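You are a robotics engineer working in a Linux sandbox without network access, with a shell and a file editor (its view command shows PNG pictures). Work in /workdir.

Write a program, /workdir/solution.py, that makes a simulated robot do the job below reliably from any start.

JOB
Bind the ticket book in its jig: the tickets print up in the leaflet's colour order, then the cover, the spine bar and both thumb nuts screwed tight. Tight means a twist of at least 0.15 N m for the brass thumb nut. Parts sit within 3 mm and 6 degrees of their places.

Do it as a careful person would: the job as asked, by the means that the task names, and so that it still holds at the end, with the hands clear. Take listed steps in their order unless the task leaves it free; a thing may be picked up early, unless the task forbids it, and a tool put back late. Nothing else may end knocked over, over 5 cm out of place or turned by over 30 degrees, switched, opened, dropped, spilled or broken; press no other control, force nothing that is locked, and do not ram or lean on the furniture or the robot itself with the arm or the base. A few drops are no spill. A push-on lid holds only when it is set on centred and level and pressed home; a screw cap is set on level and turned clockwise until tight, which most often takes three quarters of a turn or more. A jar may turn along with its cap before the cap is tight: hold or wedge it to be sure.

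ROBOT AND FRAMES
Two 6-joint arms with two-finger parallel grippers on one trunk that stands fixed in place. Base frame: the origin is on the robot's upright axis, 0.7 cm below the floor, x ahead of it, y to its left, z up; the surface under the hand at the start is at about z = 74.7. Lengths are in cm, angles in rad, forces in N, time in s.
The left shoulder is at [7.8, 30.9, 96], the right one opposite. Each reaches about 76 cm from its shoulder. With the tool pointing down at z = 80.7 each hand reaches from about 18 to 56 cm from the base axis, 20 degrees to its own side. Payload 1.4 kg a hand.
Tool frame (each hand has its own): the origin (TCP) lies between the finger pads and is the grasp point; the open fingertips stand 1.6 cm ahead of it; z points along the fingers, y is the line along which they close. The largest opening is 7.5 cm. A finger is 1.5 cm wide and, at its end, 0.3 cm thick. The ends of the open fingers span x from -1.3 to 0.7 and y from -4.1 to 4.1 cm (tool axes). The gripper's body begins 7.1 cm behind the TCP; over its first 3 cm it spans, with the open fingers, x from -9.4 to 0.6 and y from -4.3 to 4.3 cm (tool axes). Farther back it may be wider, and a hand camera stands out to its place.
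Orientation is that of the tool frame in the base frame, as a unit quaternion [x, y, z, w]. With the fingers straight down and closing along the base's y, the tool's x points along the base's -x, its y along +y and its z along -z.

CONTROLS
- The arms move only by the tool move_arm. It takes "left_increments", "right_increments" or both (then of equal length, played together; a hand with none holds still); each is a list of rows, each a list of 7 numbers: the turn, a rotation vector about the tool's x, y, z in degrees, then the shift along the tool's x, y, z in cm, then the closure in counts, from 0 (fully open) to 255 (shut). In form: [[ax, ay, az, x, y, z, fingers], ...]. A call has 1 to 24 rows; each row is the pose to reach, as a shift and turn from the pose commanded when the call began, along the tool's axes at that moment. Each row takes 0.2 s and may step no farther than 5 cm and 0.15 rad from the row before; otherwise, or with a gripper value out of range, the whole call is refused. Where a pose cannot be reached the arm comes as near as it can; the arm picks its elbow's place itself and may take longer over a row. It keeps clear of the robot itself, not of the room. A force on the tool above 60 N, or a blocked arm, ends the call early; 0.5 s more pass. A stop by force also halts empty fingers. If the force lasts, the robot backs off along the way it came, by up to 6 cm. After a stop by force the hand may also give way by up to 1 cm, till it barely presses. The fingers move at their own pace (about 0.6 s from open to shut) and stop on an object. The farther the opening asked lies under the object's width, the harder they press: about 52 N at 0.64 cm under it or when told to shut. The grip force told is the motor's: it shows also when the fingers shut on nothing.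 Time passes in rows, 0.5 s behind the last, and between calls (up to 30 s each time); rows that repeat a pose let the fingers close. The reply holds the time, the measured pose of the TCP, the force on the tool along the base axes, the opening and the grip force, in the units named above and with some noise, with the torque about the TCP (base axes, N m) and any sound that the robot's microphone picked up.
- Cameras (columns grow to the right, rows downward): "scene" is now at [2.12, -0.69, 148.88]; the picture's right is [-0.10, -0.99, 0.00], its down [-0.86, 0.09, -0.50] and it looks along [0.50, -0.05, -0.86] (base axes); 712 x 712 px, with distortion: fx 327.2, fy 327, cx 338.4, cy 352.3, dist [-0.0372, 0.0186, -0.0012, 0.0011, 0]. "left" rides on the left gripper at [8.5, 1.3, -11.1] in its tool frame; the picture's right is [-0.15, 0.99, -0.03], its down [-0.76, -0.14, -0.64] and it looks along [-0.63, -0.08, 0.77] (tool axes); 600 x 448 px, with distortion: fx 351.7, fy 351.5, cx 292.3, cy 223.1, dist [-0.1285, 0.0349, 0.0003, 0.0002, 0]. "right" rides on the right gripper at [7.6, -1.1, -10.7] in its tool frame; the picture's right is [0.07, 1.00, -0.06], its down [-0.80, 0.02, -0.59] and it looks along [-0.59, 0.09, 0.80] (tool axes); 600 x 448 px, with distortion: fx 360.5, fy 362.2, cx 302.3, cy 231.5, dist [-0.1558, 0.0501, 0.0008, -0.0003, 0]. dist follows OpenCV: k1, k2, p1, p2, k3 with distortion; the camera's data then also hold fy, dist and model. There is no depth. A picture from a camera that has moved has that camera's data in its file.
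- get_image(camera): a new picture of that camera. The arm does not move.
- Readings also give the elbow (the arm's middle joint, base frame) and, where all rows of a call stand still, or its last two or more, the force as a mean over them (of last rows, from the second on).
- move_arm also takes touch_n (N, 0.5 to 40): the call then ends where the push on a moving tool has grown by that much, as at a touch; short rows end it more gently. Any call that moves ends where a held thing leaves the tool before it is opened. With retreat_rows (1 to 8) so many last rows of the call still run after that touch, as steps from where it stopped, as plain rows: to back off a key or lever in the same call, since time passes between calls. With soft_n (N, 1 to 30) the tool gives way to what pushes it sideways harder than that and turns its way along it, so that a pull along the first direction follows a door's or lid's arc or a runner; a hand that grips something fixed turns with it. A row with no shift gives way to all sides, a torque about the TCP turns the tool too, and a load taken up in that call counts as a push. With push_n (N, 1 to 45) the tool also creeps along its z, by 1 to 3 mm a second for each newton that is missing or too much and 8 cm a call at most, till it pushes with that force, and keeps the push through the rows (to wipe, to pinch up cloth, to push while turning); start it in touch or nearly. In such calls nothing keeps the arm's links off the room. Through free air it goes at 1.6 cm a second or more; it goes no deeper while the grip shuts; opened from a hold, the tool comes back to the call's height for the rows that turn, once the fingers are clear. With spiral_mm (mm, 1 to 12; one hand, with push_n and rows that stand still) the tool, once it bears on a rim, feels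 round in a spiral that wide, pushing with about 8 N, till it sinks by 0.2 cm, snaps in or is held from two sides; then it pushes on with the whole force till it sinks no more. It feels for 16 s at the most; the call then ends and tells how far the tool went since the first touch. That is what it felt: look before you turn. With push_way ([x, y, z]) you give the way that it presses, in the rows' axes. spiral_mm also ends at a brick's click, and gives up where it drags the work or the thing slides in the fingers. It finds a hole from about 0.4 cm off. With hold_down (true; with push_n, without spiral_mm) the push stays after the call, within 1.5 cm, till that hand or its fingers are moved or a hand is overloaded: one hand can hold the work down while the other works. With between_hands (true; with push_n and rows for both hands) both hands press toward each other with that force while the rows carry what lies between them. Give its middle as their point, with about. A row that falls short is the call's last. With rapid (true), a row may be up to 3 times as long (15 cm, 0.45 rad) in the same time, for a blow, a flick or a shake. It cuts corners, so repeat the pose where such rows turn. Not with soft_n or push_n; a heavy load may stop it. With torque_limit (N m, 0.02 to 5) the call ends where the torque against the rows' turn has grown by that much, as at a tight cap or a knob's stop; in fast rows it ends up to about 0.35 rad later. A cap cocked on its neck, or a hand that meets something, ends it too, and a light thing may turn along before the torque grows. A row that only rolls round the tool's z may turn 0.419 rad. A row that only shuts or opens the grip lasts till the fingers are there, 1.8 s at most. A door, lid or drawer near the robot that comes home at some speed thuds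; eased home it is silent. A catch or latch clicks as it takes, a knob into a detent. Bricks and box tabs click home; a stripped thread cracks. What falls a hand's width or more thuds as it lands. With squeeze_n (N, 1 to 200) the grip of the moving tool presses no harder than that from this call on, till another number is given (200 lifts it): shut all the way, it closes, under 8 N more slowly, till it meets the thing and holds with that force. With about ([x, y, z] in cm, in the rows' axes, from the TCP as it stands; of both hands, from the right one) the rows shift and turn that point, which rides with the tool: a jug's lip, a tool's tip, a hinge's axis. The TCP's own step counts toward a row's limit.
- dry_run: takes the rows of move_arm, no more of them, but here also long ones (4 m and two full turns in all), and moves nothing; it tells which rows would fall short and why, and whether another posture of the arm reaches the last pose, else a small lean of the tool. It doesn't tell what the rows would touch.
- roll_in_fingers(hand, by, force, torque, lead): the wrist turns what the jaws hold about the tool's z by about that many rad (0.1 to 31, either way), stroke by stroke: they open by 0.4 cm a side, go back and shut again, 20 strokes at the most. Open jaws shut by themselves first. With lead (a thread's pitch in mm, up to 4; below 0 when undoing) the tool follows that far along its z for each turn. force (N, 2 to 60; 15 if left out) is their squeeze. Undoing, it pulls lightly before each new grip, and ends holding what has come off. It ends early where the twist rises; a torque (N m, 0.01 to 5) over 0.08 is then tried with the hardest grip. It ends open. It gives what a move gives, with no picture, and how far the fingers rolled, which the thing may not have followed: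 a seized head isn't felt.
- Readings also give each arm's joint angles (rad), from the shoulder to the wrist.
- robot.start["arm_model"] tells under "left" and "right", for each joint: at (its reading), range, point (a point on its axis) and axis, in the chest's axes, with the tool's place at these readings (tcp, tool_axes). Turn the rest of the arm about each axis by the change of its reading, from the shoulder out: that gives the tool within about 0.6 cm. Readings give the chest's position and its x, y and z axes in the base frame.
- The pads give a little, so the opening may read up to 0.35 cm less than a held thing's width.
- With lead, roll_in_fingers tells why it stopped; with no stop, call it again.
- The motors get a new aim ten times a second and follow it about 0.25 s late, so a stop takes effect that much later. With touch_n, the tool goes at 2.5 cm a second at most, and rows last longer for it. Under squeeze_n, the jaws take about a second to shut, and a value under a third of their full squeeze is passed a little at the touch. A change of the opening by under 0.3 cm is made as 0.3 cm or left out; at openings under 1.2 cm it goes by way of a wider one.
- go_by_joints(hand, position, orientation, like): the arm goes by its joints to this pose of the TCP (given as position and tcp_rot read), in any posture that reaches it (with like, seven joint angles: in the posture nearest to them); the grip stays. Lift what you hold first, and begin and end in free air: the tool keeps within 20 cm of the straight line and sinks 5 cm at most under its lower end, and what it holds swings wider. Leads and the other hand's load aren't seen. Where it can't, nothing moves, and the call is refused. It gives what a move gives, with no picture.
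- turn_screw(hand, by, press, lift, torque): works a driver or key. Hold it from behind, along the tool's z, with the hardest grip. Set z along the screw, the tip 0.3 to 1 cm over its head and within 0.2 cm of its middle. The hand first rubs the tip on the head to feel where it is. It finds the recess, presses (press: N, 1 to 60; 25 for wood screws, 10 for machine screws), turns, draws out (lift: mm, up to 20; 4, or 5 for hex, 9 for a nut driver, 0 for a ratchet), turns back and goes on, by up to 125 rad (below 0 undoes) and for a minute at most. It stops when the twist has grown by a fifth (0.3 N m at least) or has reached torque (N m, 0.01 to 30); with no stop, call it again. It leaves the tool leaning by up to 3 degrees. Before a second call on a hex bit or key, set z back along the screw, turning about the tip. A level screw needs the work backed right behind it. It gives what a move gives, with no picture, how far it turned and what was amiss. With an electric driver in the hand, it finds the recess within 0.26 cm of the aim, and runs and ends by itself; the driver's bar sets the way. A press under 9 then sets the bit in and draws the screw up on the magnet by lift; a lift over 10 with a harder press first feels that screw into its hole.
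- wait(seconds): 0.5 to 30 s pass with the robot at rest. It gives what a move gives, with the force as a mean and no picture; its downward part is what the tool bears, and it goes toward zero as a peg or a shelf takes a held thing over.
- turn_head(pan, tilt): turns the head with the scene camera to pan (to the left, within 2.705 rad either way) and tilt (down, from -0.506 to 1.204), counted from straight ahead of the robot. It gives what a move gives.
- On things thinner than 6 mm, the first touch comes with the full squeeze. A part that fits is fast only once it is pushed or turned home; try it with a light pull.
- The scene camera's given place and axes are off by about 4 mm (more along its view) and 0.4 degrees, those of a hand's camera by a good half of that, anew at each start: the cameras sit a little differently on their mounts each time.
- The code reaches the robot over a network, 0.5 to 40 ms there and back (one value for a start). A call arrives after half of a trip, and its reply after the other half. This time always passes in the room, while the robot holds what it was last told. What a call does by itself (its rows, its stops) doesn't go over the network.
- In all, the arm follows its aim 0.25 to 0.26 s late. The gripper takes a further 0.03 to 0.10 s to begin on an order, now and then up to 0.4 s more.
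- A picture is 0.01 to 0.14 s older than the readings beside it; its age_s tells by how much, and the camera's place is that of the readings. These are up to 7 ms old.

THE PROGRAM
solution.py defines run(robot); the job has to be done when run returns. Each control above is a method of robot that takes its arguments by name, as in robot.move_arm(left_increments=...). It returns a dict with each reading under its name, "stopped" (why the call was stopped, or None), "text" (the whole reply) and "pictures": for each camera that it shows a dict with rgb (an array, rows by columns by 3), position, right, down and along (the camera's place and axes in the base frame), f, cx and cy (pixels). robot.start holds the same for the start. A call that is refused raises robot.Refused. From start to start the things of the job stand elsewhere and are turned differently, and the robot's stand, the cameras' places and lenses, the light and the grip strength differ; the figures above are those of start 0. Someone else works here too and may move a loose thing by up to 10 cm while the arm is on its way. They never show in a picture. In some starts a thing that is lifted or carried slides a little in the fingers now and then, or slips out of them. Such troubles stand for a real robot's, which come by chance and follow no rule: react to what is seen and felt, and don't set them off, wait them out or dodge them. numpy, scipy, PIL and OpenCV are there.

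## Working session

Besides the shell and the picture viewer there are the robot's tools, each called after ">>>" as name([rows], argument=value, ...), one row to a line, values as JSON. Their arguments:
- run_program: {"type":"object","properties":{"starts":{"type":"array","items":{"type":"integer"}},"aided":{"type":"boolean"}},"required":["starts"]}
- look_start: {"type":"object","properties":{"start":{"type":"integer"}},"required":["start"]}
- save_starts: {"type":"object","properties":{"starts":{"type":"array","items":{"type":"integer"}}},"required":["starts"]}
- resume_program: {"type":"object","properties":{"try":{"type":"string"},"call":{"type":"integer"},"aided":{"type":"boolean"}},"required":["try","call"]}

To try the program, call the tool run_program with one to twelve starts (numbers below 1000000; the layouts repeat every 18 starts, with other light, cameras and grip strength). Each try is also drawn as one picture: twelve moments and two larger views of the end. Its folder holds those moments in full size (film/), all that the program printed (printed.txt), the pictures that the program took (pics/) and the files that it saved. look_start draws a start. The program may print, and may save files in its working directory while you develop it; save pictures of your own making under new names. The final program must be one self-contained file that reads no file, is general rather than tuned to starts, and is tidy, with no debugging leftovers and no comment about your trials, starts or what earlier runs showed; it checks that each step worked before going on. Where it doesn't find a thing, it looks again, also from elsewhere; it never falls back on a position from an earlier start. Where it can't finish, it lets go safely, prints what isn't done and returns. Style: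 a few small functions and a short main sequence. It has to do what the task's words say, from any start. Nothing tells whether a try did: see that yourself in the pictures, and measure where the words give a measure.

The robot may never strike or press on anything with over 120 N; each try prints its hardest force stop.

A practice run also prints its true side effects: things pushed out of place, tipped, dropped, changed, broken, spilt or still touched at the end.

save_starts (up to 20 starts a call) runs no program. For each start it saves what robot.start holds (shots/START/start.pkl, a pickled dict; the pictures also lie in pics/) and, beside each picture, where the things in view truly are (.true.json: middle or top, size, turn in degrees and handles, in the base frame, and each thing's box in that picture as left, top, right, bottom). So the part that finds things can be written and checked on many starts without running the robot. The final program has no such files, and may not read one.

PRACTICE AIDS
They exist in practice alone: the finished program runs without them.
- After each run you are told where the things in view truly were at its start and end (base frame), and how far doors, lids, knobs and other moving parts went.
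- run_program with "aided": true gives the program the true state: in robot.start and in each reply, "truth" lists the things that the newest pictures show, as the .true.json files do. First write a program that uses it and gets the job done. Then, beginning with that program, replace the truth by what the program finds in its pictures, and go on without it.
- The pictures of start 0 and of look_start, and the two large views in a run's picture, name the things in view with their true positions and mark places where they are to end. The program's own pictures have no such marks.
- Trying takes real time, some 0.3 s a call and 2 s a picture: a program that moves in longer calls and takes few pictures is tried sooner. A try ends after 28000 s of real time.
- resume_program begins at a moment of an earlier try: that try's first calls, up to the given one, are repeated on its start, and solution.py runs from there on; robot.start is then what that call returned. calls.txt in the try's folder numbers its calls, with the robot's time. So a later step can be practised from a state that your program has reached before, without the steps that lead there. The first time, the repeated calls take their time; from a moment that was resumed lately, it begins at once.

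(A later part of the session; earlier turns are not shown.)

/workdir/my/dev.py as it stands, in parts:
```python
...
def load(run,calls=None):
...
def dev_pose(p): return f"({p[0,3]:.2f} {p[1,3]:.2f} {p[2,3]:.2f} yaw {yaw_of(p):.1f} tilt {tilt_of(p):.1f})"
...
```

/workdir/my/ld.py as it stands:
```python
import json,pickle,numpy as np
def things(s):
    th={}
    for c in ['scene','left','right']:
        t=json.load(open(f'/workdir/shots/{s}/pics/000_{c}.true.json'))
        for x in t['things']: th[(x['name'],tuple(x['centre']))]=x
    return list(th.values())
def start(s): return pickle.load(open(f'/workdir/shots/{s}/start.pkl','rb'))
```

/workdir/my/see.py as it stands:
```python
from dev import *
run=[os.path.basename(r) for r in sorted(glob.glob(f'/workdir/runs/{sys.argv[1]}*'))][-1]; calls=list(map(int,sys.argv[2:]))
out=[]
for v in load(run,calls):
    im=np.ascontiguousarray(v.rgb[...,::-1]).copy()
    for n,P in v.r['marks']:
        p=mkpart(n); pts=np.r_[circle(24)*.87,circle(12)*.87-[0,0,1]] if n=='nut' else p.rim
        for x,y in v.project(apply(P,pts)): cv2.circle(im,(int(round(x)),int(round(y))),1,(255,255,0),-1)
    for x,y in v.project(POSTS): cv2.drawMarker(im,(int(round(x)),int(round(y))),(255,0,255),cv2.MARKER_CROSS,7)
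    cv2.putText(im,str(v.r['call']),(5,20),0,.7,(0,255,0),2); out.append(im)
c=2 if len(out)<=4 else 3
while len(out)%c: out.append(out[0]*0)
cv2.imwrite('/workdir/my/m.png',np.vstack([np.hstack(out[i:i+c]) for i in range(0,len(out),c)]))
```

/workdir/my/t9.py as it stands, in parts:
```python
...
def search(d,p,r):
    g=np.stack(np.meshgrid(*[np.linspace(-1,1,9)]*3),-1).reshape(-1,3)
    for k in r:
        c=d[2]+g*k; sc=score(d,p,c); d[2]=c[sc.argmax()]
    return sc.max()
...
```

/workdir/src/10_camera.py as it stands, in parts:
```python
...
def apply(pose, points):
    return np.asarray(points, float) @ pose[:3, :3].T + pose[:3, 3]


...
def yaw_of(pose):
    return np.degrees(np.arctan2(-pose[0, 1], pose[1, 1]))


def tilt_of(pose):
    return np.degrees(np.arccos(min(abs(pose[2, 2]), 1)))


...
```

```bash
cd /workdir; cat my/dev.py; cat > my/track.py <<'E'
# usage: track.py RUN from to : tool pose of each view
from dev import *
import pickle
run=sys.argv[1]; a,b=map(int,sys.argv[2:4])
L=pickle.load(open(f'/workdir/runs/{run}/log.pkl','rb'))
for v in L['views']:
    if a<=v['call']<=b:
        t=v['tool']; tip=apply(t,[0,0,1.2]); print(v['call'],v['hand'],v['placed'],tip.round(2),round(yaw_of(t),1),round(tilt_of(t),1),v['opening'],[(n,dev_pose(p)) for n,p in v['marks']])
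E
cd my; python3 track.py 023_start5 555 620
```

```text
import sys,os,pickle,time,glob; sys.path.insert(0,'/workdir/my')
from ld import *; from plot import *
DEV={}
def dev(*a): print(*a)
for f in sorted(glob.glob('/workdir/src/*.py')): exec(open(f).read())
np.set_printoptions(precision=2,suppress=True,linewidth=200)
def all_things(s):
    th={}
    for k in map(int,os.listdir('/workdir/shots')):
        if k%18==s%18:
            for x in things(k): th.setdefault((x['name'],round(x['centre'][1]/4) if 'nut' in x['name'] else 0),x)
    return list(th.values())
def true_board(s):
    b=[x for x in all_things(s) if 'project' in x['name']]
    if not b: return None
    b=b[0]; sc=b['size'][0]/80
    return Board(*b['centre'][:2],b['foot_top_z'][0]+sc,b['yaw']+90,sc)
SH=sorted(map(int,os.listdir('/workdir/shots')))
def short(x):
    n=x['name'].split(); return n[0] if 'gift' in n else n[-1]
def mkpart(n): return Part(n,POSTS[:1] if n=='nut' else POSTS,1.1)
def load(run,calls=None):
    L=pickle.load(open(f'/workdir/runs/{run}/log.pkl','rb'))['views']; out=[]
    pics={}
    for f in glob.glob(f'/workdir/runs/{run}/pics/*[0-9]_[lr]*t.json'):
        pics[tuple(np.round(json.load(open(f))['position'],2))]=f[:-4]+'png'
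    for r in L:
        f=pics.get(tuple(np.round(r['pic']['position'],2)))
        if f is None or (calls and r['call'] not in calls): continue
        v=View(dict(r['pic'],rgb=cv2.imread(f)[...,::-1])); a=Arm.__new__(Arm); a.mount=r['mount']; a.opening=r['opening']; a.hide_gripper(v); v.pose=r['pose']; v.board_colour=r['colour']; v.r=r; v.file=f; out.append(v)
    return out
def dev_pose(p): return f"({p[0,3]:.2f} {p[1,3]:.2f} {p[2,3]:.2f} yaw {yaw_of(p):.1f} tilt {tilt_of(p):.1f})"
def deg(tw): return np.r_[tw[:3], np.degrees(tw[3:])]
def dev_mark(*a): pass
556 left True [14.31 21.56  0.7 ] -9.8 18.6 1.68 [('nut', '(14.31 21.56 1.00 yaw -99.9 tilt 0.1)')]
559 left True [6.93 3.42 6.6 ] -30.6 18.2 1.68 [('nut', '(6.91 3.43 6.90 yaw -120.7 tilt 0.4)')]
563 left True [7.04 3.46 5.15] -29.6 18.3 1.68 [('nut', '(7.00 3.46 5.45 yaw -119.6 tilt 0.5)')]
565 left True [6.83 3.64 5.14] -29.6 17.8 1.68 [('nut', '(6.80 3.62 5.44 yaw -119.6 tilt 0.9)')]
567 left True [6.92 3.56 5.17] -29.6 18.0 1.68 [('nut', '(6.90 3.54 5.47 yaw -119.6 tilt 0.8)')]
569 left True [7.02 3.48 5.23] -29.6 18.2 1.68 [('nut', '(6.98 3.48 5.53 yaw -119.6 tilt 0.6)')]
571 left True [6.94 3.55 5.25] -29.6 17.7 1.68 [('nut', '(6.92 3.53 5.55 yaw -119.6 tilt 1.0)')]
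573 left True [7.18 3.33 5.41] -29.6 18.3 1.68 [('nut', '(7.19 3.32 5.71 yaw -119.6 tilt 0.5)')]
578 left True [7.03 3.46 4.74] -29.6 18.4 1.68 [('nut', '(7.14 3.38 5.04 yaw -119.6 tilt 0.4)')]
583 left True [7.1  3.65 4.72] -29.7 18.2 1.68 [('nut', '(7.28 3.53 5.02 yaw -119.8 tilt 0.7)')]
588 left True [6.85 3.65 4.86] -29.9 17.6 1.68 [('nut', '(7.05 3.50 5.16 yaw -120.0 tilt 0.9)')]
593 left True [6.84 3.65 5.03] -29.9 18.1 1.68 [('nut', '(7.06 3.50 5.33 yaw -120.0 tilt 0.4)')]
595 left True [6.84 3.64 4.83] -29.9 18.0 1.68 [('nut', '(7.08 3.47 5.13 yaw -120.0 tilt 0.5)')]
600 left True [6.86 3.62 4.84] -29.9 17.6 1.68 [('nut', '(7.11 3.43 5.14 yaw -120.0 tilt 1.0)')]
605 left True [6.74 3.73 5.03] -29.9 17.5 1.68 [('nut', '(7.03 3.55 5.33 yaw -120.0 tilt 1.1)')]
608 left True [6.85 3.67 4.99] -29.9 17.2 1.68 [('nut', '(7.18 3.46 5.29 yaw -120.0 tilt 1.4)')]
610 left True [7.15 3.66 4.3 ] -29.7 16.7 1.7 [('nut', '(7.47 3.43 4.60 yaw -119.7 tilt 2.0)')]
614 left True [7.45 3.53 6.6 ] -49.2 18.7 3.31 [('nut', '(7.60 3.31 4.55 yaw -0.0 tilt 0.0)')]
618 right True [ 6.29  2.43 11.37] 33.3 10.0 7.5 []
```

```bash
cd /workdir/my; python3 see.py 023_start5 571 578 583 605 610 614; python3 - <<'E'
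import pickle,numpy as np
np.set_printoptions(precision=1,suppress=True,linewidth=200)
L=pickle.load(open('/workdir/runs/023_start5/log.pkl','rb'))
K=[k for k in L['kicks'] if k[0]=='left'][-36:]
for k in K: print(k[1]*1000,k[2]*1000,k[3]*1000)
E
```

```text
[ 4.1  0.   0.  -2.9 -9.2  6.7] [ 21.4   0.    0.  -23.  -43.4  34.3] [ 5.5 -0.1 -0.3 -2.  -6.1  4.4]
[-3.8  0.   0.   0.  -3.3  0. ] [-19.9   0.    0.    0.  -32.7   0. ] [-3.1  0.1  0.1  0.   0.4  0.4]
[ 0.   0.  18.4 -9.5  6.3 11.8] [  0.    0.   52.1 -37.   32.1  45.8] [-0.5  6.4 -0.3 -2.3  8.2 10.3]
[ 0.  0.  6.  0. -0.  0.] [ 0.   0.  37.8  0.   0.   0. ] [-0.5  5.1 -2.4  3.4  0.3 -0.5]
[0.  0.  0.  3.5 0.  0. ] [ 0.   0.   0.  31.2  0.   0. ] [ 0.5 -0.4 -1.  12.6 -0.2 -0.6]
[ 0.   0.   0.  -5.9  0.   0. ] [  0.    0.    0.  -32.3   0.    0. ] [-0.6  0.4 -2.5 -2.9  0.2  0.7]
[ 0.   0.   0.  -1.9  0.   0. ] [  0.    0.    0.  -26.2   0.    0. ] [-0.3  2.5 -5.2 -0.4 -0.   0.1]
[0.  0.  0.  1.6 0.  0. ] [ 0.   0.   0.  23.8  0.   0. ] [  0.8   4.2 -10.8  14.   -0.2  -0.7]
[ 0.   0.   0.  -2.2  0.   0. ] [  0.    0.    0.  -28.1   0.    0. ] [  0.3   5.  -13.4  -0.1  -0.    0.3]
[  0.  -37.5  83.6 -55.5  -0.   -0. ] [  0.  -92.5 131.6 -95.9   0.    0. ] [ -0.2 -18.   57.2 -48.7  -0.1   0.7]
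[  0.    0.  -12.8  22.6  -0.    0. ] [  0.    0.  -55.7  53.8   0.    0. ] [  0.1   8.  -36.6  22.7   0.3  -0.4]
[ 0.   0.   7.6 12.6 -0.   0. ] [ 0.   0.  43.5 41.4  0.   0. ] [  0.4  15.6 -16.2  34.9  -0.1   0.2]
[  0.  -42.4  77.8 -63.3  -0.   -0. ] [   0.   -98.5  129.2 -104.5    0.     0. ] [ -0.1 -17.3  41.9 -47.3   0.5  -0. ]
[  0.    0.  -16.8  24.   -0.    0. ] [  0.    0.  -58.7  53.    0.    0. ] [ -0.3   0.7 -43.3  26.4  -0.5  -0.2]
[  0.  -28.5  81.6 -44.4   0.   -0. ] [  0.  -84.8 133.6 -86.3   0.    0. ] [  0.1  -0.1  40.3 -17.6   0.2  -0.3]
[  0.    0.  -14.9  16.   -0.    0. ] [  0.    0.  -54.4  44.3   0.    0. ] [ -0.2   5.9 -54.5  21.9   0.1   0. ]
[  0.   -9.4   0.   16.5 -10.    0. ] [  0.  -57.3   0.   42.8 -49.5   0. ] [ -0.2   1.1 -28.5  29.8 -10.6  -0.8]
[  0.  -39.5  86.7 -58.2   0.    0. ] [   0.  -100.4  139.3 -101.     0.     0. ] [ -0.1  -3.4  44.1 -38.2   1.6  -0. ]
[  0.  -14.8   0.   12.5  -0.    0. ] [  0.  -69.1   0.   34.5   0.    0. ] [ -0.1   0.6 -12.1  13.6   1.6   0. ]
[ 0.  -9.4  0.   8.4 -0.   0. ] [  0.  -62.9   0.   25.7   0.    0. ] [-0.7 -0.2 -6.8  7.3  0.3  0.2]
[ 0.  -5.9  0.   6.6 -0.   0. ] [  0.  -60.4   0.   22.7   0.    0. ] [ 0.7  1.9 -5.8  5.4 -1.9  0.1]
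[  0.  -36.   62.2 -42.8  -0.   -0. ] [   0.  -105.6  115.3  -86.3    0.     0. ] [ -0.2 -16.5  54.3 -51.8   0.2   0.2]
[  0.    0.  -31.1  39.3  -0.    0. ] [  0.    0.  -73.5  64.6   0.    0. ] [ -0.6   0.6 -15.9  18.2   0.3  -0.3]
[  0.    0.  -16.3  21.7  -0.    0. ] [  0.    0.  -55.5  48.    0.    0. ] [  0.2   0.2 -10.4  12.5  -0.3  -0. ]
[ 0.   0.   0.   2.6 -0.   0. ] [ 0.   0.   0.  18.1  0.   0. ] [-0.4  5.2 -1.3 -2.4 -0.4  0.2]
[  0.    0.  -12.8  17.8  -0.    0. ] [  0.    0.  -52.8  49.6   0.    0. ] [ -0.2  12.3 -31.6  26.4   0.7   0.1]
[  0.  -38.3  70.8 -48.7  -0.   -0. ] [   0.  -109.   124.6  -91.3    0.     0. ] [  1.1 -19.2  61.7 -56.6  -0.3   0. ]
[  0.    0.  -29.3  37.6  -0.    0. ] [  0.    0.  -72.   67.6   0.    0. ] [  0.2   5.7 -44.1  38.6  -0.6   0. ]
[ 0.   0.   0.  13.4 -0.   0. ] [ 0.   0.   0.  41.5  0.   0. ] [  0.4  14.5 -13.6  14.    0.5  -0.4]
[  0.  -38.1  64.  -42.6  -0.   -0. ] [   0.  -109.9  118.4  -84.4    0.     0. ] [ -0.2 -14.9  47.6 -44.4  -0.5  -0.2]
[  0.    0.  -30.1  37.9   0.    0. ] [  0.    0.  -71.9  67.5   0.    0. ] [  0.    0.1 -36.1  33.4  -0.3  -0.2]
[0.  0.  5.7 4.5 0.  0. ] [ 0.   0.  47.5 24.5  0.   0. ] [-0.2  4.7 -0.2 14.2  0.1  0.7]
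[ 0.   0.   0.  -7.3  0.   0. ] [  0.    0.    0.  -40.9   0.    0. ] [-0.5  0.3  0.4 -4.7  0.6  0.1]
[ 0.  0.  0. -2. -0.  0.] [  0.    0.    0.  -31.9   0.    0. ] [-0.6  0.3 -0.2 -0.3  1.6  0.2]
[ 0.  14.3  0.   0.   0.   0. ] [ 0.  54.5  0.   0.   0.   0. ] [ -1.8  18.2 -32.6  21.7  -0.2   1.3]
[ 0.  13.7  0.   0.   0.   0. ] [ 0.  53.5  0.   0.   0.   0. ] [  3.3  36.5 -46.   19.4   3.1  -1.6]
```

View /workdir/my/m.png

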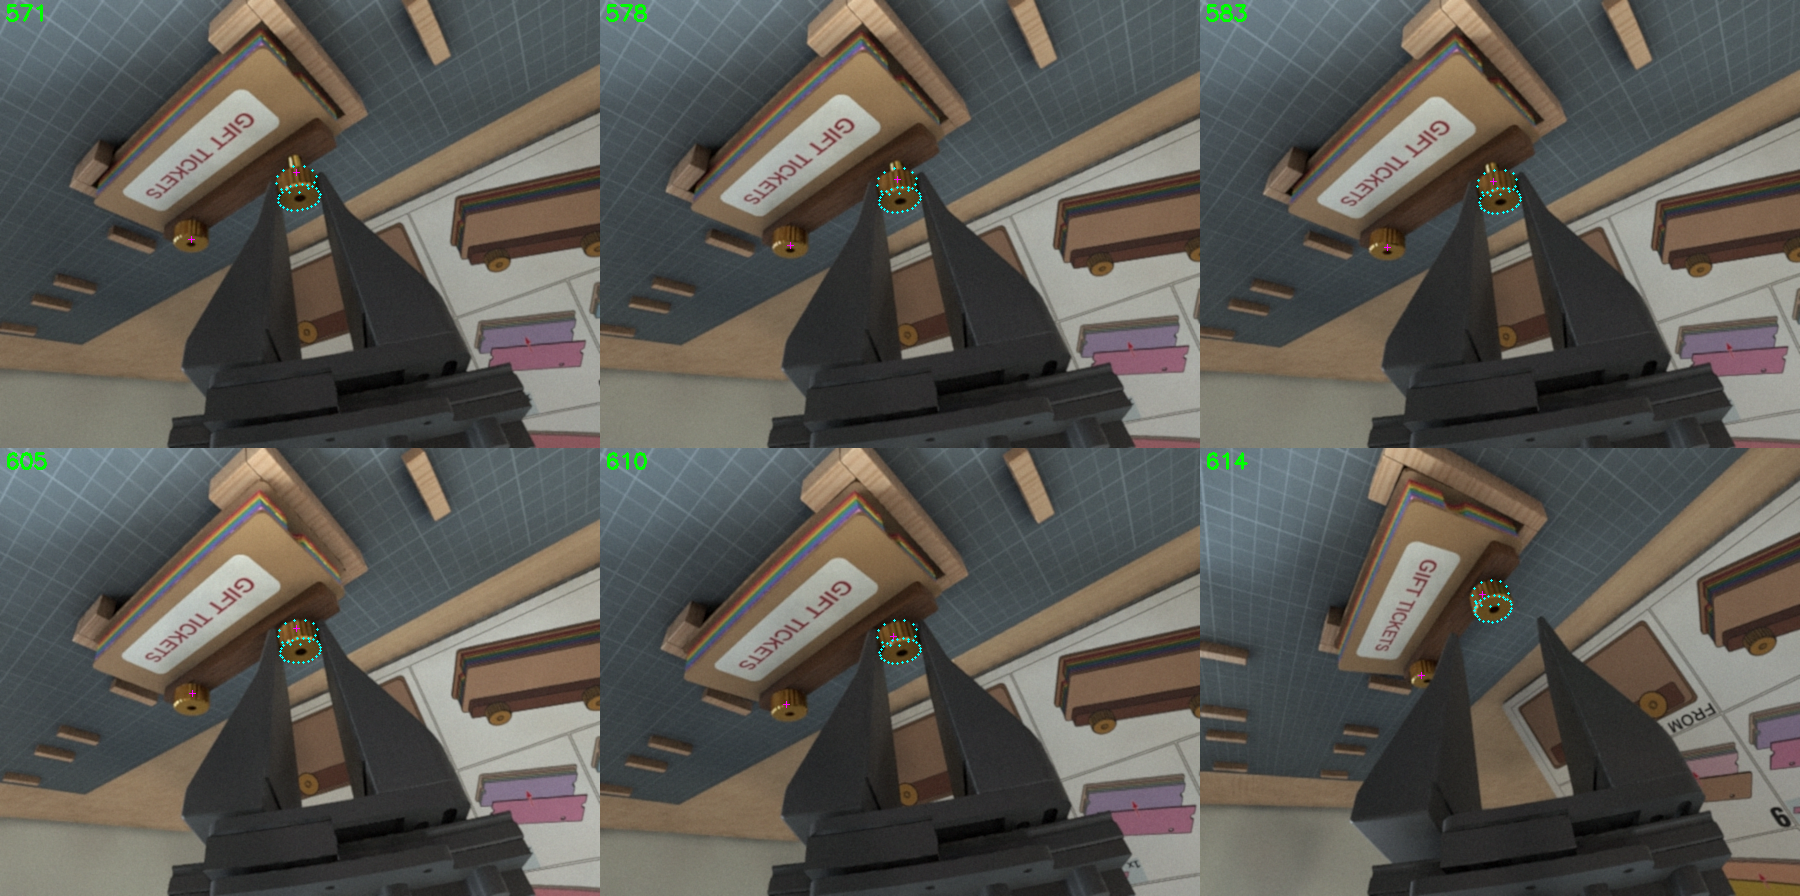

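```bash
cd /workdir; sed -n 540,575p runs/023_start5/calls.txt | cut -c1-250; python3 - <<'E'
import pickle,numpy as np
np.set_printoptions(precision=1,suppress=True,linewidth=200)
L=pickle.load(open('/workdir/runs/023_start5/log.pkl','rb'))
K=[k for k in L['kicks'] if k[0]=='left'][:-28]
for k in K: print(k[1]*1000,k[3]*1000,(k[4]*100).round(0))
E
```

```text
540 778.4 s move_arm
541 778.4 s get_image
542 781.6 s move_arm
543 781.6 s get_image
544 783.7 s move_arm
545 783.7 s get_image
546 787.8 s move_arm
547 789.9 s move_arm
548 790.0 s get_image
549 791.6 s move_arm
550 791.6 s get_image
551 793.2 s move_arm
552 794.1 s move_arm
553 794.2 s get_image
554 795.2 s move_arm
555 797.5 s move_arm
556 797.5 s get_image
557 799.9 s move_arm
558 802.2 s move_arm
559 802.2 s get_image
560 803.8 s move_arm
561 804.7 s move_arm
562 805.7 s move_arm
563 805.7 s get_image
564 806.7 s move_arm
565 806.7 s get_image
566 807.7 s move_arm
567 807.7 s get_image
568 808.8 s move_arm
569 808.8 s get_image
570 809.8 s move_arm
571 809.8 s get_image
572 810.8 s move_arm
573 810.8 s get_image
574 811.8 s move_arm
575 812.9 s move_arm
[  0.    0.    6.2 -13.   -4.2  -0. ] [ 0.5 -0.4  0.7 -8.6 -1.5  0.4] [-23.  79.  -2. -80.  33. 153.]
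[ 0.   0.   6.  -5.1 -3.6 -0. ] [ 1.5  0.   3.5 -5.5 -4.6 -0.7] [-23.  79.  -2. -81.  33. 153.]
[  0.    0.    8.6 -13.1 -11.5  -0. ] [  1.6  -1.4  39.2 -39.2 -11.7  -1.8] [-76. 118. -88. -54. -25. -80.]
[  0.    0.  -27.8  24.8  -0.   -0. ] [ -1.3   0.2 -17.   15.5   0.3   0.1] [-76. 118. -90. -52. -25. -80.]
[  0.    0.  -11.2   8.8  -0.   -0. ] [  1.6  -0.6 -10.9   9.2  -0.2  -0. ] [-76. 118. -91. -51. -25. -80.]
[ 0.   0.   0.  -3.6  0.  -0. ] [ 0.6  0.7  0.  -8.5  0.   0.1] [-76. 118. -91. -52. -25. -80.]
[ 0.  0.  0.  4.  0. -0.] [-0.4  0.4  0.5  1.3 -0.   0.1] [-76. 118. -91. -52. -25. -80.]
[ 0.   0.   0.   1.8  0.  -0. ] [ 1.  -0.5  3.2  0.5 -0.2  0.1] [-76. 118. -90. -52. -25. -80.]
[ 0.  13.5  0.   0.   0.   0. ] [-1.   9.2  0.6  0.3  0.4 -0.2] [-76. 119. -90. -52. -25. -80.]
[  0.    0.    7.  -10.6  -4.6  -0. ] [-0.9 -0.5  5.  -5.2 -3.8 -0.4] [ -21.   47.   56.  -96.  -32. -180.]
[  0.    0.   19.1 -17.9   7.    0. ] [ -1.3  -3.3  30.5 -26.    9.4  -1.3] [-76. 116. -85. -56. -24. -81.]
[ 0.   0.  -4.7  0.   0.  11.8] [ 0.  -0.6  1.3 -3.1 -0.2 12. ] [-76. 115. -85. -56. -24. -80.]
[ 0.   0.  -4.8  4.7  0.  -0. ] [-1.4  0.4 -0.1  0.   0.9 -1.4] [-76. 116. -85. -56. -24. -80.]
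[  0.    0.  -10.1   9.9  -0.   -0. ] [-1.4  0.   5.3 -2.2  1.3 -0.8] [-76. 116. -84. -56. -23. -80.]
[  0.    0.  -15.4  11.6  -0.   -0. ] [ 0.5 -0.6  3.5 -2.9 -0.2  1. ] [-76. 115. -84. -56. -23. -80.]
[  0.    0.  -17.6  13.8  -0.   -0. ] [  1.6   0.  -24.4  18.5  -0.2  -0.4] [-76. 115. -86. -54. -23. -80.]
[ 0.   0.   6.7 -4.  -6.1 -0. ] [-0.7  0.5 15.6 -6.5 -4.3  0. ] [-76. 116. -85. -55. -24. -80.]
[ 0.   0.  -9.5  0.  -0.  -0. ] [  0.5  -0.5 -14.6   1.4   0.9  -0.2] [-76. 115. -86. -55. -24. -80.]
[ 0.   0.   5.8  0.  -0.  -0. ] [ 1.2  0.   2.   0.  -0.6  0.6] [-76. 115. -86. -55. -24. -80.]
[ 0.   0.   3.8  0.  -5.1 -0. ] [-0.9  0.6 -2.1  6.6 -4.7 -0.8] [-76. 116. -86. -54. -24. -80.]
[ 0.   0.   4.8 -4.9  0.  -0. ] [-0.2 -0.4  0.6 -1.2  0.7  0.1] [-76. 115. -86. -54. -24. -80.]
[ 0.   0.   0.  -3.5  3.2 -6.4] [ 0.3  0.  -0.4  1.4  3.  -6.8] [-76. 115. -86. -54. -24. -80.]
[ 0.   0.   0.  -3.6  0.  -0. ] [-0.4  0.2 -0.1 -3.1  0.1  1.5] [-76. 116. -86. -55. -24. -80.]
[ 0.  19.5  0.   0.   0.   0. ] [-0.4 12.3  8.7 -9.   0.5  0.1] [-76. 117. -85. -56. -24. -80.]
[ 4.1  0.   0.  -2.9 -9.2  6.7] [ 5.5 -0.1 -0.3 -2.  -6.1  4.4] [-35.  99. -36. -95.   6.  15.]
[-3.8  0.   0.   0.  -3.3  0. ] [-3.1  0.1  0.1  0.   0.4  0.4] [-36.  99. -36. -95.   6.  15.]
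[ 0.   0.  18.4 -9.5  6.3 11.8] [-0.5  6.4 -0.3 -2.3  8.2 10.3] [-72. 105. -67. -71.   7.  17.]
[ 0.  0.  6.  0. -0.  0.] [-0.5  5.1 -2.4  3.4  0.3 -0.5] [-72. 105. -67. -71.   7.  17.]
[0.  0.  0.  3.5 0.  0. ] [ 0.5 -0.4 -1.  12.6 -0.2 -0.6] [-72. 105. -67. -70.   7.  17.]
[ 0.   0.   0.  -5.9  0.   0. ] [-0.6  0.4 -2.5 -2.9  0.2  0.7] [-72. 105. -68. -70.   7.  17.]
[ 0.   0.   0.  -1.9  0.   0. ] [-0.3  2.5 -5.2 -0.4 -0.   0.1] [-72. 105. -68. -70.   7.  17.]
[0.  0.  0.  1.6 0.  0. ] [  0.8   4.2 -10.8  14.   -0.2  -0.7] [-72. 106. -69. -69.   7.  17.]
```

```bash
cd /workdir; python3 - <<'E'
import pickle,numpy as np,glob
np.set_printoptions(precision=1,suppress=True,linewidth=200)
for f in sorted(glob.glob('/workdir/runs/023*/log.pkl')):
    L=pickle.load(open(f,'rb')); s=''; last=None
    for h,step,push,moved,q in L['kicks']:
        if last is None or h!=last[0] or abs(q-last[1]).max()>0.15: s+=f' {h[0]}{q[2]*100:.0f}:'
        last=h,q
        if step[2]==0: s+= '.' if abs(moved[2])<4 else ('+' if moved[2]>0 else '-') if abs(moved[2])<12 else ('P' if moved[2]>0 else 'M')
        else: s+='o'
    import re
    print(f.split('/')[-2],' '.join(w for w in s.split() if re.search(':.*[-+PM]',w))[:900])
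E
```

```text
023_start1 
023_start11 
023_start2 
023_start3 
023_start4 
023_start5 
023_start6 
023_start7 
023_start8 
023_start9 
```

```bash
cd /workdir; grep -vE "measured|sighted" runs/023_start6/dev.txt | cut -c1-140 | sed -n 1,135p
```

```text
[3] leaflet [66.91 -6.37 76.51  3.04 29.88] 0.93 [0.06 0.19 0.24 0.52 0.19 0.68 0.37]
[35] calibrated [48.07  5.24 75.81  3.17] 0.9944 [5, 5] rms 0.73 2.2
[35] == STEP 0 red t 22.4 41.7 real 51
[38] plan red 0.4 left (90, 5, 0, 0, 0) from (7.82 31.21 1.00 yaw 172.9 tilt 0.0) to True
[48]   gripped 5.12 [-0.09  0.11  0.03 -0.29 -0.28 -0.4 ]
[49]     held (7.75 31.24 1.00 yaw 172.7 tilt 0.1) 0.98 moved [-0.1   0.02 -0.    0.   -0.   -0.27] 5.12
[75]     aim 7 [ 0.03 -0.01  0.16 -0.26 -0.39 -0.01] [0.02 0.   0.  ]
[77]     depth -0.1 (4.97 0.01 4.45 yaw -0.0 tilt 0.3) [4.1, -0.5, 1.4]
[79]     depth 0.11 (4.89 0.05 4.25 yaw -0.0 tilt 0.2) [3.8, -2.3, 0.1]
[93]     aim 6 [ 0.06 -0.03  0.26 -0.25 -0.44 -0.01] [0.01 0.   0.  ]
[95]     depth 0.38 (4.90 0.05 4.00 yaw -0.0 tilt 0.2) [-2.0, 1.0, 0.3]
[95]   LANDED 1 [0. 0. 0.]
[96]   lowered 2.09 (4.97 0.01 2.69 yaw -0.0 tilt 0.2) [1.6, 0.2, -0.1]
[99]   seated? (4.98 -0.01 1.32 yaw -0.0 tilt 0.1) 0.88 home (5.00 0.00 1.30 yaw -0.0 tilt 0.0)
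[99] == STEP 1 orange t 104.5 41.7 real 166
[104] plan orange 0.3 left (90, 5, 0, 0, 0) from (-4.94 15.96 1.00 yaw 169.3 tilt 0.0) to True
[113]   gripped 5.12 [-0.13  0.02  0.07 -0.4   0.06 -0.02]
[114]     held (-5.06 16.00 1.00 yaw 169.0 tilt 0.1) 0.99 moved [-0.12  0.03  0.01 -0.   -0.   -0.36] 5.12
[133]     aim 6 [ 0.05 -0.03  0.14  0.4  -0.84 -0.09] [0.02 0.   0.01]
[135]     depth 0.09 (4.97 0.00 4.23 yaw -0.1 tilt 0.8) [1.8, -1.2, 1.0]
[137]     depth 0.1 (4.97 0.01 4.21 yaw -0.1 tilt 0.8) [-0.4, 1.1, 0.2]
[148]     aim 4 [ 0.04 -0.05  0.2   0.44 -0.65 -0.11] [0.01 0.02 0.01]
[150]     depth 0.03 (4.89 0.02 4.29 yaw -0.1 tilt 0.7) [3.9, -2.2, 1.6]
[152]     depth 0.06 (4.89 0.02 4.26 yaw -0.1 tilt 0.7) [-0.4, -0.4, 1.1]
[165]     aim 6 [ 0.13 -0.05  0.36  0.54 -1.01 -0.09] [0.04 0.02 0.01]
[167]     depth 0.47 (4.96 0.07 3.84 yaw -0.1 tilt 0.9) [-7.9, 2.3, -0.9]
[167]   LANDED 2 [0.08 0.   0.  ]
[168]   lowered 2.13 (5.06 0.07 2.63 yaw 0.1 tilt 0.6) [-3.7, 1.1, 0.0]
[171]   seated? (4.99 -0.04 1.52 yaw -0.0 tilt 0.0) 0.86 home (5.00 0.00 1.50 yaw -0.0 tilt 0.0)
[171] == STEP 2 yellow t 171.5 41.7 real 290
[175] plan yellow 4.3 right (-90, 25, -1.6, 0, 0) from (-4.04 -30.69 1.00 yaw -162.7 tilt 0.0) to True
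[183]   gripped 5.08 [-0.03 -0.09  0.07  0.24  0.09 -0.22]
[184]     held (-4.07 -30.72 1.00 yaw -162.6 tilt 0.1) 1.0 moved [-0.03 -0.08  0.01 -0.    0.   -0.01] 5.08
[197]     aim 3 [ 0.05  0.    0.19  0.35  0.65 -0.04] [0.02 0.01 0.  ]
[199]     depth 0.48 (4.90 -0.06 3.93 yaw -0.1 tilt 1.2) [1.4, 0.4, 0.9]
[199]   LANDED 0 [0. 0. 0.]
[200]   lowered 2.13 (4.99 0.08 2.74 yaw 0.1 tilt 0.5) [-3.1, -1.4, 1.1]
[203]   seated? (5.03 -0.03 1.70 yaw -0.1 tilt 0.2) 0.91 home (5.00 0.00 1.70 yaw -0.0 tilt 0.0)
[203] == STEP 3 green t 175.4 219.8 real 367
[208] plan green 2.8 right (-90, 25, -1.6, 0, 0) from (-4.41 -15.56 1.00 yaw -175.3 tilt 0.0) to True
[218]   gripped 5.12 [ 0.14 -0.15 -0.04  0.16 -0.08 -0.31]
[219]     held (-4.33 -15.60 1.00 yaw -175.4 tilt 0.0) 1.0 moved [ 0.14 -0.13  0.01 -0.    0.   -0.19] 5.12
[231]     aim 3 [ 0.07  0.04  0.23 -0.16 -0.59  0.04] [0.02 0.01 0.  ]
[233]     depth -0.06 (4.98 0.00 4.41 yaw 0.0 tilt 0.5) [-0.4, -0.6, 0.9]
[235]     depth 0.44 (4.90 -0.04 3.91 yaw -0.0 tilt 0.4) [0.9, 1.0, -0.1]
[235]   LANDED 0 [0. 0. 0.]
[236]   lowered 1.82 (5.06 0.01 2.92 yaw -0.1 tilt 0.4) [-8.2, -2.0, 0.4]
[239]   seated? (5.03 0.01 1.93 yaw -0.1 tilt 0.5) 0.93 home (5.00 0.00 1.90 yaw -0.0 tilt 0.0)
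[239] == STEP 4 blue t 175.4 268.4 real 451
[244] plan blue 0.3 left (90, 5, 0, 0, 0) from (-4.55 30.52 1.00 yaw -16.7 tilt 0.0) to True
[254]   gripped 5.12 [ 0.    0.03  0.02  0.18 -0.22  0.07]
[255]     held (-4.55 30.52 1.00 yaw -16.7 tilt 0.0) 1.0 moved [ 0.    0.03 -0.    0.   -0.    0.01] 5.12
[281]     aim 8 [ 0.07 -0.04  0.32 -0.03 -0.34  0.22] [0.02 0.02 0.02]
[283]     depth 0.47 (4.91 0.04 3.89 yaw 0.2 tilt 0.4) [-5.4, 2.6, -1.1]
[283]   LANDED 0 [0. 0. 0.]
[284]   lowered 1.69 (4.90 0.12 2.84 yaw 0.2 tilt 0.2) [-5.3, 2.0, -0.3]
[287]   seated? (4.92 0.00 2.20 yaw 0.0 tilt 0.7) 0.8 home (5.00 0.00 2.10 yaw -0.0 tilt 0.0)
[287] == STEP 5 purple t 320.3 272.4 real 549
[292] plan purple 2.9 right (-90, 25, -1.6, 0, 0) from (7.84 -31.33 1.00 yaw -13.8 tilt 0.0) to True
[300]   gripped 5.12 [-0.1   0.12  0.05 -0.38 -0.13  0.33]
[301]     held (7.73 -31.29 1.00 yaw -13.9 tilt 0.1) 0.96 moved [-0.11  0.04  0.    0.   -0.   -0.07] 5.12
[364]     aim 13 [ 0.5   0.02  1.95  0.69 -0.55 -1.06] [0.14 0.09 0.13]
[366]     depth -0.87 (5.17 -0.10 5.27 yaw -1.3 tilt 1.0) [-7.2, -1.3, -1.2]
[368]     depth -0.76 (5.19 -0.18 5.17 yaw -1.7 tilt 1.4) [-4.0, -0.8, -1.1]
[438]     aim 13 [ 0.27 -0.09  1.23  1.    0.48 -0.98] [0.24 0.12 0.12]
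[440]     depth -1.14 (5.21 -0.08 5.48 yaw -1.4 tilt 1.3) [0.8, 1.1, -0.5]
[442]     depth -1.01 (5.14 -0.17 5.38 yaw -1.8 tilt 1.8) [-8.9, -2.7, -0.7]
[488]     held (5.61 -0.07 6.09 yaw -0.9 tilt 2.4) 0.88 moved [-0.01 -0.04  0.07  1.21 -0.14  0.25] 5.12
[512]     aim 13 [ 0.73  0.04  2.45  1.38 -0.69 -0.96] [0.02 0.17 0.11]
[514]     depth -1.21 (5.41 -0.12 5.57 yaw -1.5 tilt 1.1) [-8.1, -3.6, -0.9]
[516]     depth -1.13 (5.54 -0.07 5.52 yaw -1.9 tilt 1.7) [-7.5, -3.0, -1.1]
[586]     aim 13 [ 0.21  0.07  1.15  1.04  0.49 -0.91] [0.16 0.06 0.12]
[588]     depth -1.03 (5.12 0.10 5.39 yaw -1.2 tilt 1.4) [-7.2, -3.0, -0.6]
[590]     depth -1.01 (5.16 0.07 5.38 yaw -1.7 tilt 1.7) [2.4, 1.3, -0.2]
[651]     aim 13 [ 0.25 -0.33  0.32 -0.    0.34 -1.41] [0.19 0.31 0.15]
[651] TROUBLE the purple can't be lined up with the posts
[658]   set down (8.00 -31.37 2.80 yaw -9.3 tilt 1.4) for (7.84 -31.33 1.08 yaw -8.0 tilt 0.0)
[663] plan purple 2.9 right (-90, 25, -1.6, 0, 0) from (7.99 -31.23 1.00 yaw -9.1 tilt 0.0) to True
[665]   resync [  1.41  62.79 -26.16  -8.2  -11.29   4.  ]
[673]   gripped 5.12 [ 0.05  0.07  0.06 -0.64 -0.11  0.27]
[674]     held (8.02 -31.23 1.00 yaw -8.9 tilt 0.1) 0.95 moved [ 0.03  0.01 -0.02 -0.    0.    0.33] 5.12
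[695]     aim 7 [ 0.07  0.02  0.24 -0.15 -0.58 -0.14] [0.01 0.   0.02]
[697]     depth 1.05 (4.91 -0.08 3.29 yaw -0.2 tilt 0.5) [-5.2, -1.6, -0.4]
[697]   LANDED 0 [0. 0. 0.]
[698]   lowered 1.53 (5.01 -0.03 2.90 yaw -0.2 tilt 0.3) [0.9, 0.5, 0.5]
[701]   seated? (5.02 -0.04 2.31 yaw -0.0 tilt 1.2) 0.78 home (5.00 0.00 2.30 yaw -0.0 tilt 0.0)
[701] == STEP 6 pink t 324.2 805.1 real 1362
[706] plan pink 1.1 left (90, 5, 0, 0, 0) from (7.68 16.20 1.00 yaw 157.6 tilt 0.0) to True
[719]   gripped 5.12 [ 0.02  0.08  0.02 -0.44  0.02 -0.22]
[720]     held (7.71 16.19 1.00 yaw 157.6 tilt 0.1) 1.0 moved [ 0.01  0.06 -0.03 -0.    0.    0.01] 5.12
[738]     aim 4 [ 0.12 -0.04  0.4  -0.56  0.81 -0.01] [0.   0.02 0.  ]
[740]     depth 0.64 (4.90 0.07 3.78 yaw 0.0 tilt 1.8) [-6.8, 3.0, -1.5]
[740]   LANDED 0 [0. 0. 0.]
[741]   lowered 1.32 (4.95 0.01 2.96 yaw -0.1 tilt 0.5) [-0.5, 0.9, 1.4]
[744]   seated? (5.09 0.07 2.50 yaw -0.3 tilt 0.1) 0.89 home (5.00 0.00 2.50 yaw -0.0 tilt 0.0)
[744] == STEP 7 cover t 862.4 809.0 real 1458
[749] plan cover 5.6 right (90, -19, 0, 0, 0) from (7.24 -15.52 1.05 yaw -18.9 tilt 0.0) to (-7.00 0.00 0.25 yaw -30.0 tilt 0.0)
[763]   UNSETTLED [ 0.11  0.08  0.05 -0.2   0.    0.13]
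[765]   gripped 5.3 [-0.13  0.04 -0.07  0.15  0.04 -0.05]
[766]     held (7.12 -15.49 1.05 yaw -18.9 tilt 0.0) 0.99 moved [-0.12  0.07 -0.   -0.   -0.    0.04] 5.3
[771]   set down (-7.08 -0.01 0.96 yaw -29.7 tilt 0.6) for (-7.00 0.00 0.98 yaw -30.0 tilt 0.0)
[777] plan cover 0.4 left (90, 5, 0, 0, 0) from (-6.97 0.02 0.25 yaw -29.8 tilt 0.0) to True
[788]   gripped 5.27 [ 0.14 -0.19 -0.01 -0.17 -0.89 -0.07]
[789]     held (-6.76 -0.12 0.25 yaw -30.0 tilt 0.0) 1.0 moved [ 0.16 -0.19 -0.07 -0.   -0.   -0.37] 5.27
[801]     aim 4 [ 0.09 -0.02  0.16 -0.1  -0.72  0.07] [0.04 0.02 0.01]
[803]     depth -0.03 (5.02 0.01 4.44 yaw 0.1 tilt 0.5) [1.8, -0.2, 0.9]
[805]     depth 0.12 (4.98 0.03 4.28 yaw 0.1 tilt 0.4) [-2.5, 1.6, -0.4]
[828]     aim 9 [ 0.02 -0.03  0.25 -0.02 -0.42  0.06] [0.05 0.02 0.01]
[830]     held (4.89 0.00 4.28 yaw 0.1 tilt 1.6) 0.93 moved [-0.   -0.03  0.04  1.41 -0.44  0.01] 5.27
[830]     depth 0.02 (4.89 0.00 4.28 yaw 0.1 tilt 1.6) [-5.5, 1.8, 0.3]
[832]     depth 0.03 (4.90 0.00 4.28 yaw 0.1 tilt 1.6) [2.4, -0.3, 1.1]
[850]     aim 7 [ 0.1  -0.06  0.28  0.16 -0.52  0.2 ] [0.03 0.03 0.02]
[852]     depth -0.04 (5.11 -0.05 4.43 yaw 0.2 tilt 0.4) [-2.4, 0.7, 0.6]
[854]     depth -0.04 (5.11 -0.05 4.44 yaw 0.2 tilt 0.4) [1.7, -0.4, 1.0]
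[860]     aim 2 [ 0.01  0.01  0.09  0.6  -0.12  0.21] [0.03 0.   0.02]
[862]     depth -0.06 (5.03 0.08 4.44 yaw 0.2 tilt 0.6) [2.1, -1.3, 1.0]
[864]     depth 0.09 (4.98 0.10 4.29 yaw 0.2 tilt 0.7) [0.3, 0.2, -0.3]
[898]     aim 13 [-0.03  0.03  0.16  0.64  0.36  0.28] [0.11 0.   0.03]
[900]     depth 0.63 (4.91 0.10 3.77 yaw 0.3 tilt 1.4) [-3.9, 0.8, -0.5]
[900]   LANDED 4 [-0.04  0.07  0.  ]
[901]   lowered 1.57 (4.95 0.11 2.62 yaw 0.2 tilt 0.5) [5.6, -2.2, 2.2]
[904]   seated? (5.07 0.15 2.71 yaw -0.2 tilt 0.8) 0.78 home (5.00 0.00 2.75 yaw -0.0 tilt 0.0)
[904] == STEP 8 bar t 1003.3 907.0 real 1842
[909] plan bar 2.3 left (90, -25, 0, 0, 0) from (-13.60 -11.93 0.80 yaw -174.2 tilt 0.0) to True
[920]   gripped 1.3 [ 0.04  0.05  0.02 -0.27 -0.27  0.19]
[921]     held (-13.54 -11.92 0.78 yaw -174.2 tilt 0.7) 0.98 moved [ 0.05  0.   -0.02 -0.    0.   -0.03] 1.3
[933]     aim 3 [ 0.09 -0.02  0.33 -0.46 -0.5   0.07] [0.01 0.03 0.  ]
[935]     depth 0.01 (6.83 0.06 4.94 yaw -179.9 tilt 0.3) [-3.0, 0.9, 0.0]
[937]     depth 0.01 (6.83 0.06 4.94 yaw -179.9 tilt 0.3) [-7.2, 2.6, -0.1]
[938]     held (6.83 0.04 4.97 yaw -179.9 tilt 0.3) 0.72 moved [-0.   -0.02  0.03 -0.    0.    0.05] 1.3
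[939]     held (6.83 0.04 4.97 yaw -180.0 tilt 0.3) 0.68 moved [ 0.   -0.    0.    0.   -0.   -0.07] 1.3
[945]     held (6.79 0.06 4.80 yaw 180.0 tilt 0.3) 0.66 moved [-0.   -0.01  0.    0.   -0.   -0.1 ] 1.3
[957]     aim 7 [ 0.03  0.    0.2  -0.34 -0.34  0.09] [0.03 0.02 0.01]
[959]     depth 0.48 (6.79 0.10 4.49 yaw -179.9 tilt 0.2) [-0.3, -0.4, -0.3]
[959]   LANDED 1 [0. 0. 0.]
```

```bash
cd /workdir; sed -n 288,308p runs/023_start6/calls.txt | tr '\n' ';'; python3 - <<'E'
import pickle,numpy as np
np.set_printoptions(precision=2,suppress=True,linewidth=200)
L=pickle.load(open('/workdir/runs/023_start6/log.pkl','rb'))
for v in L['views']:
    if 287<v['call']<320 or 660<v['call']<690: print(v['call'],v['hand'],v['q'],v['tool'][:3,3])
s=pickle.load(open('/workdir/shots/6/start.pkl','rb'))
print([j['range'] for j in s['arm_model']['right']['joints']] if 'joints' in s['arm_model']['right'] else s['arm_model']['right'])
print(s['text'])
E
```

```text
288 324.2 s move_arm;289 324.2 s get_image;290 326.4 s move_arm;291 329.3 s move_arm;292 329.3 s get_image;293 331.8 s move_arm;294 336.1 s move_arm;295 336.1 s get_image;296 338.4 s move_arm;297 338.4 s get_image;298 340.3 s move_arm;299 340.3 s get_image;300 343.1 s move_arm;301 343.1 s get_image;302 345.5 s move_arm;303 348.6 s move_arm;304 348.6 s get_image;305 350.9 s move_arm;306 351.8 s move_arm;307 352.5 s move_arm;308 353.5 s move_arm;292 right [ 0.03  1.02 -0.74 -0.42  0.01  0.03] [  5.63 -33.58   8.96]
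295 right [-0.17  1.07 -0.55 -0.53  0.41 -1.61] [  7.75 -32.61   5.48]
297 right [-0.18  1.09 -0.5  -0.59  0.42 -1.61] [  7.28 -32.85   3.11]
299 right [-0.18  1.12 -0.5  -0.62  0.42 -1.61] [  7.34 -32.86   1.93]
301 right [-0.18  1.12 -0.5  -0.62  0.42 -1.61] [  7.33 -32.86   1.93]
304 right [ 0.44  1.13 -0.77 -0.53  0.4  -2.  ] [ 4.44 -1.34  8.16]
309 right [ 0.43  1.16 -0.73 -0.61  0.38 -2.04] [ 5.04 -1.54  5.45]
311 right [ 0.43  1.16 -0.73 -0.62  0.36 -2.02] [ 5.26 -1.68  5.33]
313 right [ 0.43  1.16 -0.74 -0.6   0.38 -2.04] [ 4.98 -1.67  5.39]
315 right [ 0.43  1.16 -0.75 -0.59  0.38 -2.03] [ 5.02 -1.52  5.97]
663 right [ 0.02  0.98 -0.72 -0.4   0.03 -0.  ] [  4.88 -33.3   10.16]
667 right [-0.17  1.11 -0.7  -0.4   0.43 -1.52] [  8.14 -32.61   7.24]
670 right [-0.17  1.17 -0.66 -0.47  0.4  -1.52] [  7.61 -32.98   3.19]
672 right [-0.17  1.2  -0.66 -0.49  0.41 -1.52] [  7.63 -32.81   1.97]
674 right [-0.17  1.2  -0.66 -0.5   0.41 -1.52] [  7.77 -32.84   1.96]
677 right [ 0.44  1.14 -0.76 -0.54  0.39 -2.01] [ 4.44 -1.4   7.4 ]
681 right [ 0.43  1.17 -0.75 -0.59  0.37 -2.03] [ 5.09 -1.68  5.56]
683 right [ 0.43  1.17 -0.76 -0.59  0.37 -2.01] [ 5.13 -1.62  5.6 ]
685 right [ 0.44  1.17 -0.75 -0.59  0.37 -2.02] [ 5.14 -1.64  5.59]
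687 right [ 0.44  1.17 -0.75 -0.59  0.37 -2.02] [ 5.14 -1.63  5.6 ]
689 right [ 0.43  1.17 -0.74 -0.59  0.37 -2.02] [ 4.94 -1.7   5.36]
{'at': [-0.48189, 0.10071, 0.0, 1.74062, 1.30062, 1.58232, -0.47386], 'range': [[-2.58309, 3.01942], [-1.53589, 2.05949], [0.0, 0.0], [0.03491, 3.05433], [-1.53589, 1.53589], [0.03491, 3.10669], [-2.05949, 2.05949]], 'point': [[6.0, -30.0, -4.09], [7.77, -30.92, 0.0], [7.77, -30.92, 0.0], [10.12, -32.15, 26.27], [32.46, -43.84, 25.5], [35.96, -45.67, 18.1], [32.44, -43.88, 14.57]], 'axis': [[0.0, 0.0, 1.0], [0.4635, 0.8861, 0.0], [0.0, 0.0, 0.0], [0.4635, 0.8861, 0.0], [0.4635, 0.8861, 0.0], [-0.8861, 0.4635, 0.0003], [-0.0055, -0.01, -0.9999]], 'slides': [False, False, False, False, False, False, False], 'tcp': [27.97, -43.97, 1.5], 'tool_axes': [[-1.0, 0.0082, 0.0055], [0.0081, 0.9999, -0.0101], [-0.0055, -0.01, -0.9999]]}
time: 0.0
left_position: [24.56, 48.43, 100.07]
left_tcp_rot: [-0.004, 1.0, 0.004, -0.002]
left_contact_force: [0.4, 0.3, 0.4]
left_torque: [0.02, 0.0, 0.03]
left_grip_width: 7.5
left_gripper_force: 0.1
left_joint angles: [-0.672, 0.086, 0.0, 1.655, 1.4, 1.58, -0.663]
left_elbow: [9.32, 32.6, 122.31]
right_position: [27.96, -43.97, 97.49]
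right_tcp_rot: [0.004, 1.0, -0.005, -0.003]
right_contact_force: [0.3, 0.3, 0.5]
right_torque: [0.0, 0.02, 0.02]
right_grip_width: 7.5
right_gripper_force: 0.0
right_joint angles: [-0.482, 0.101, 0.0, 1.74, 1.3, 1.583, -0.473]
right_elbow: [10.11, -32.18, 122.31]
chest position: [0.02, -0.02, 96.0]
chest axes: [[1.0, 0.0001, 0.0], [-0.0001, 1.0, 0.0], [0.0, 0.0, 1.0]]
head pan, tilt: [0.112, 0.958]
```

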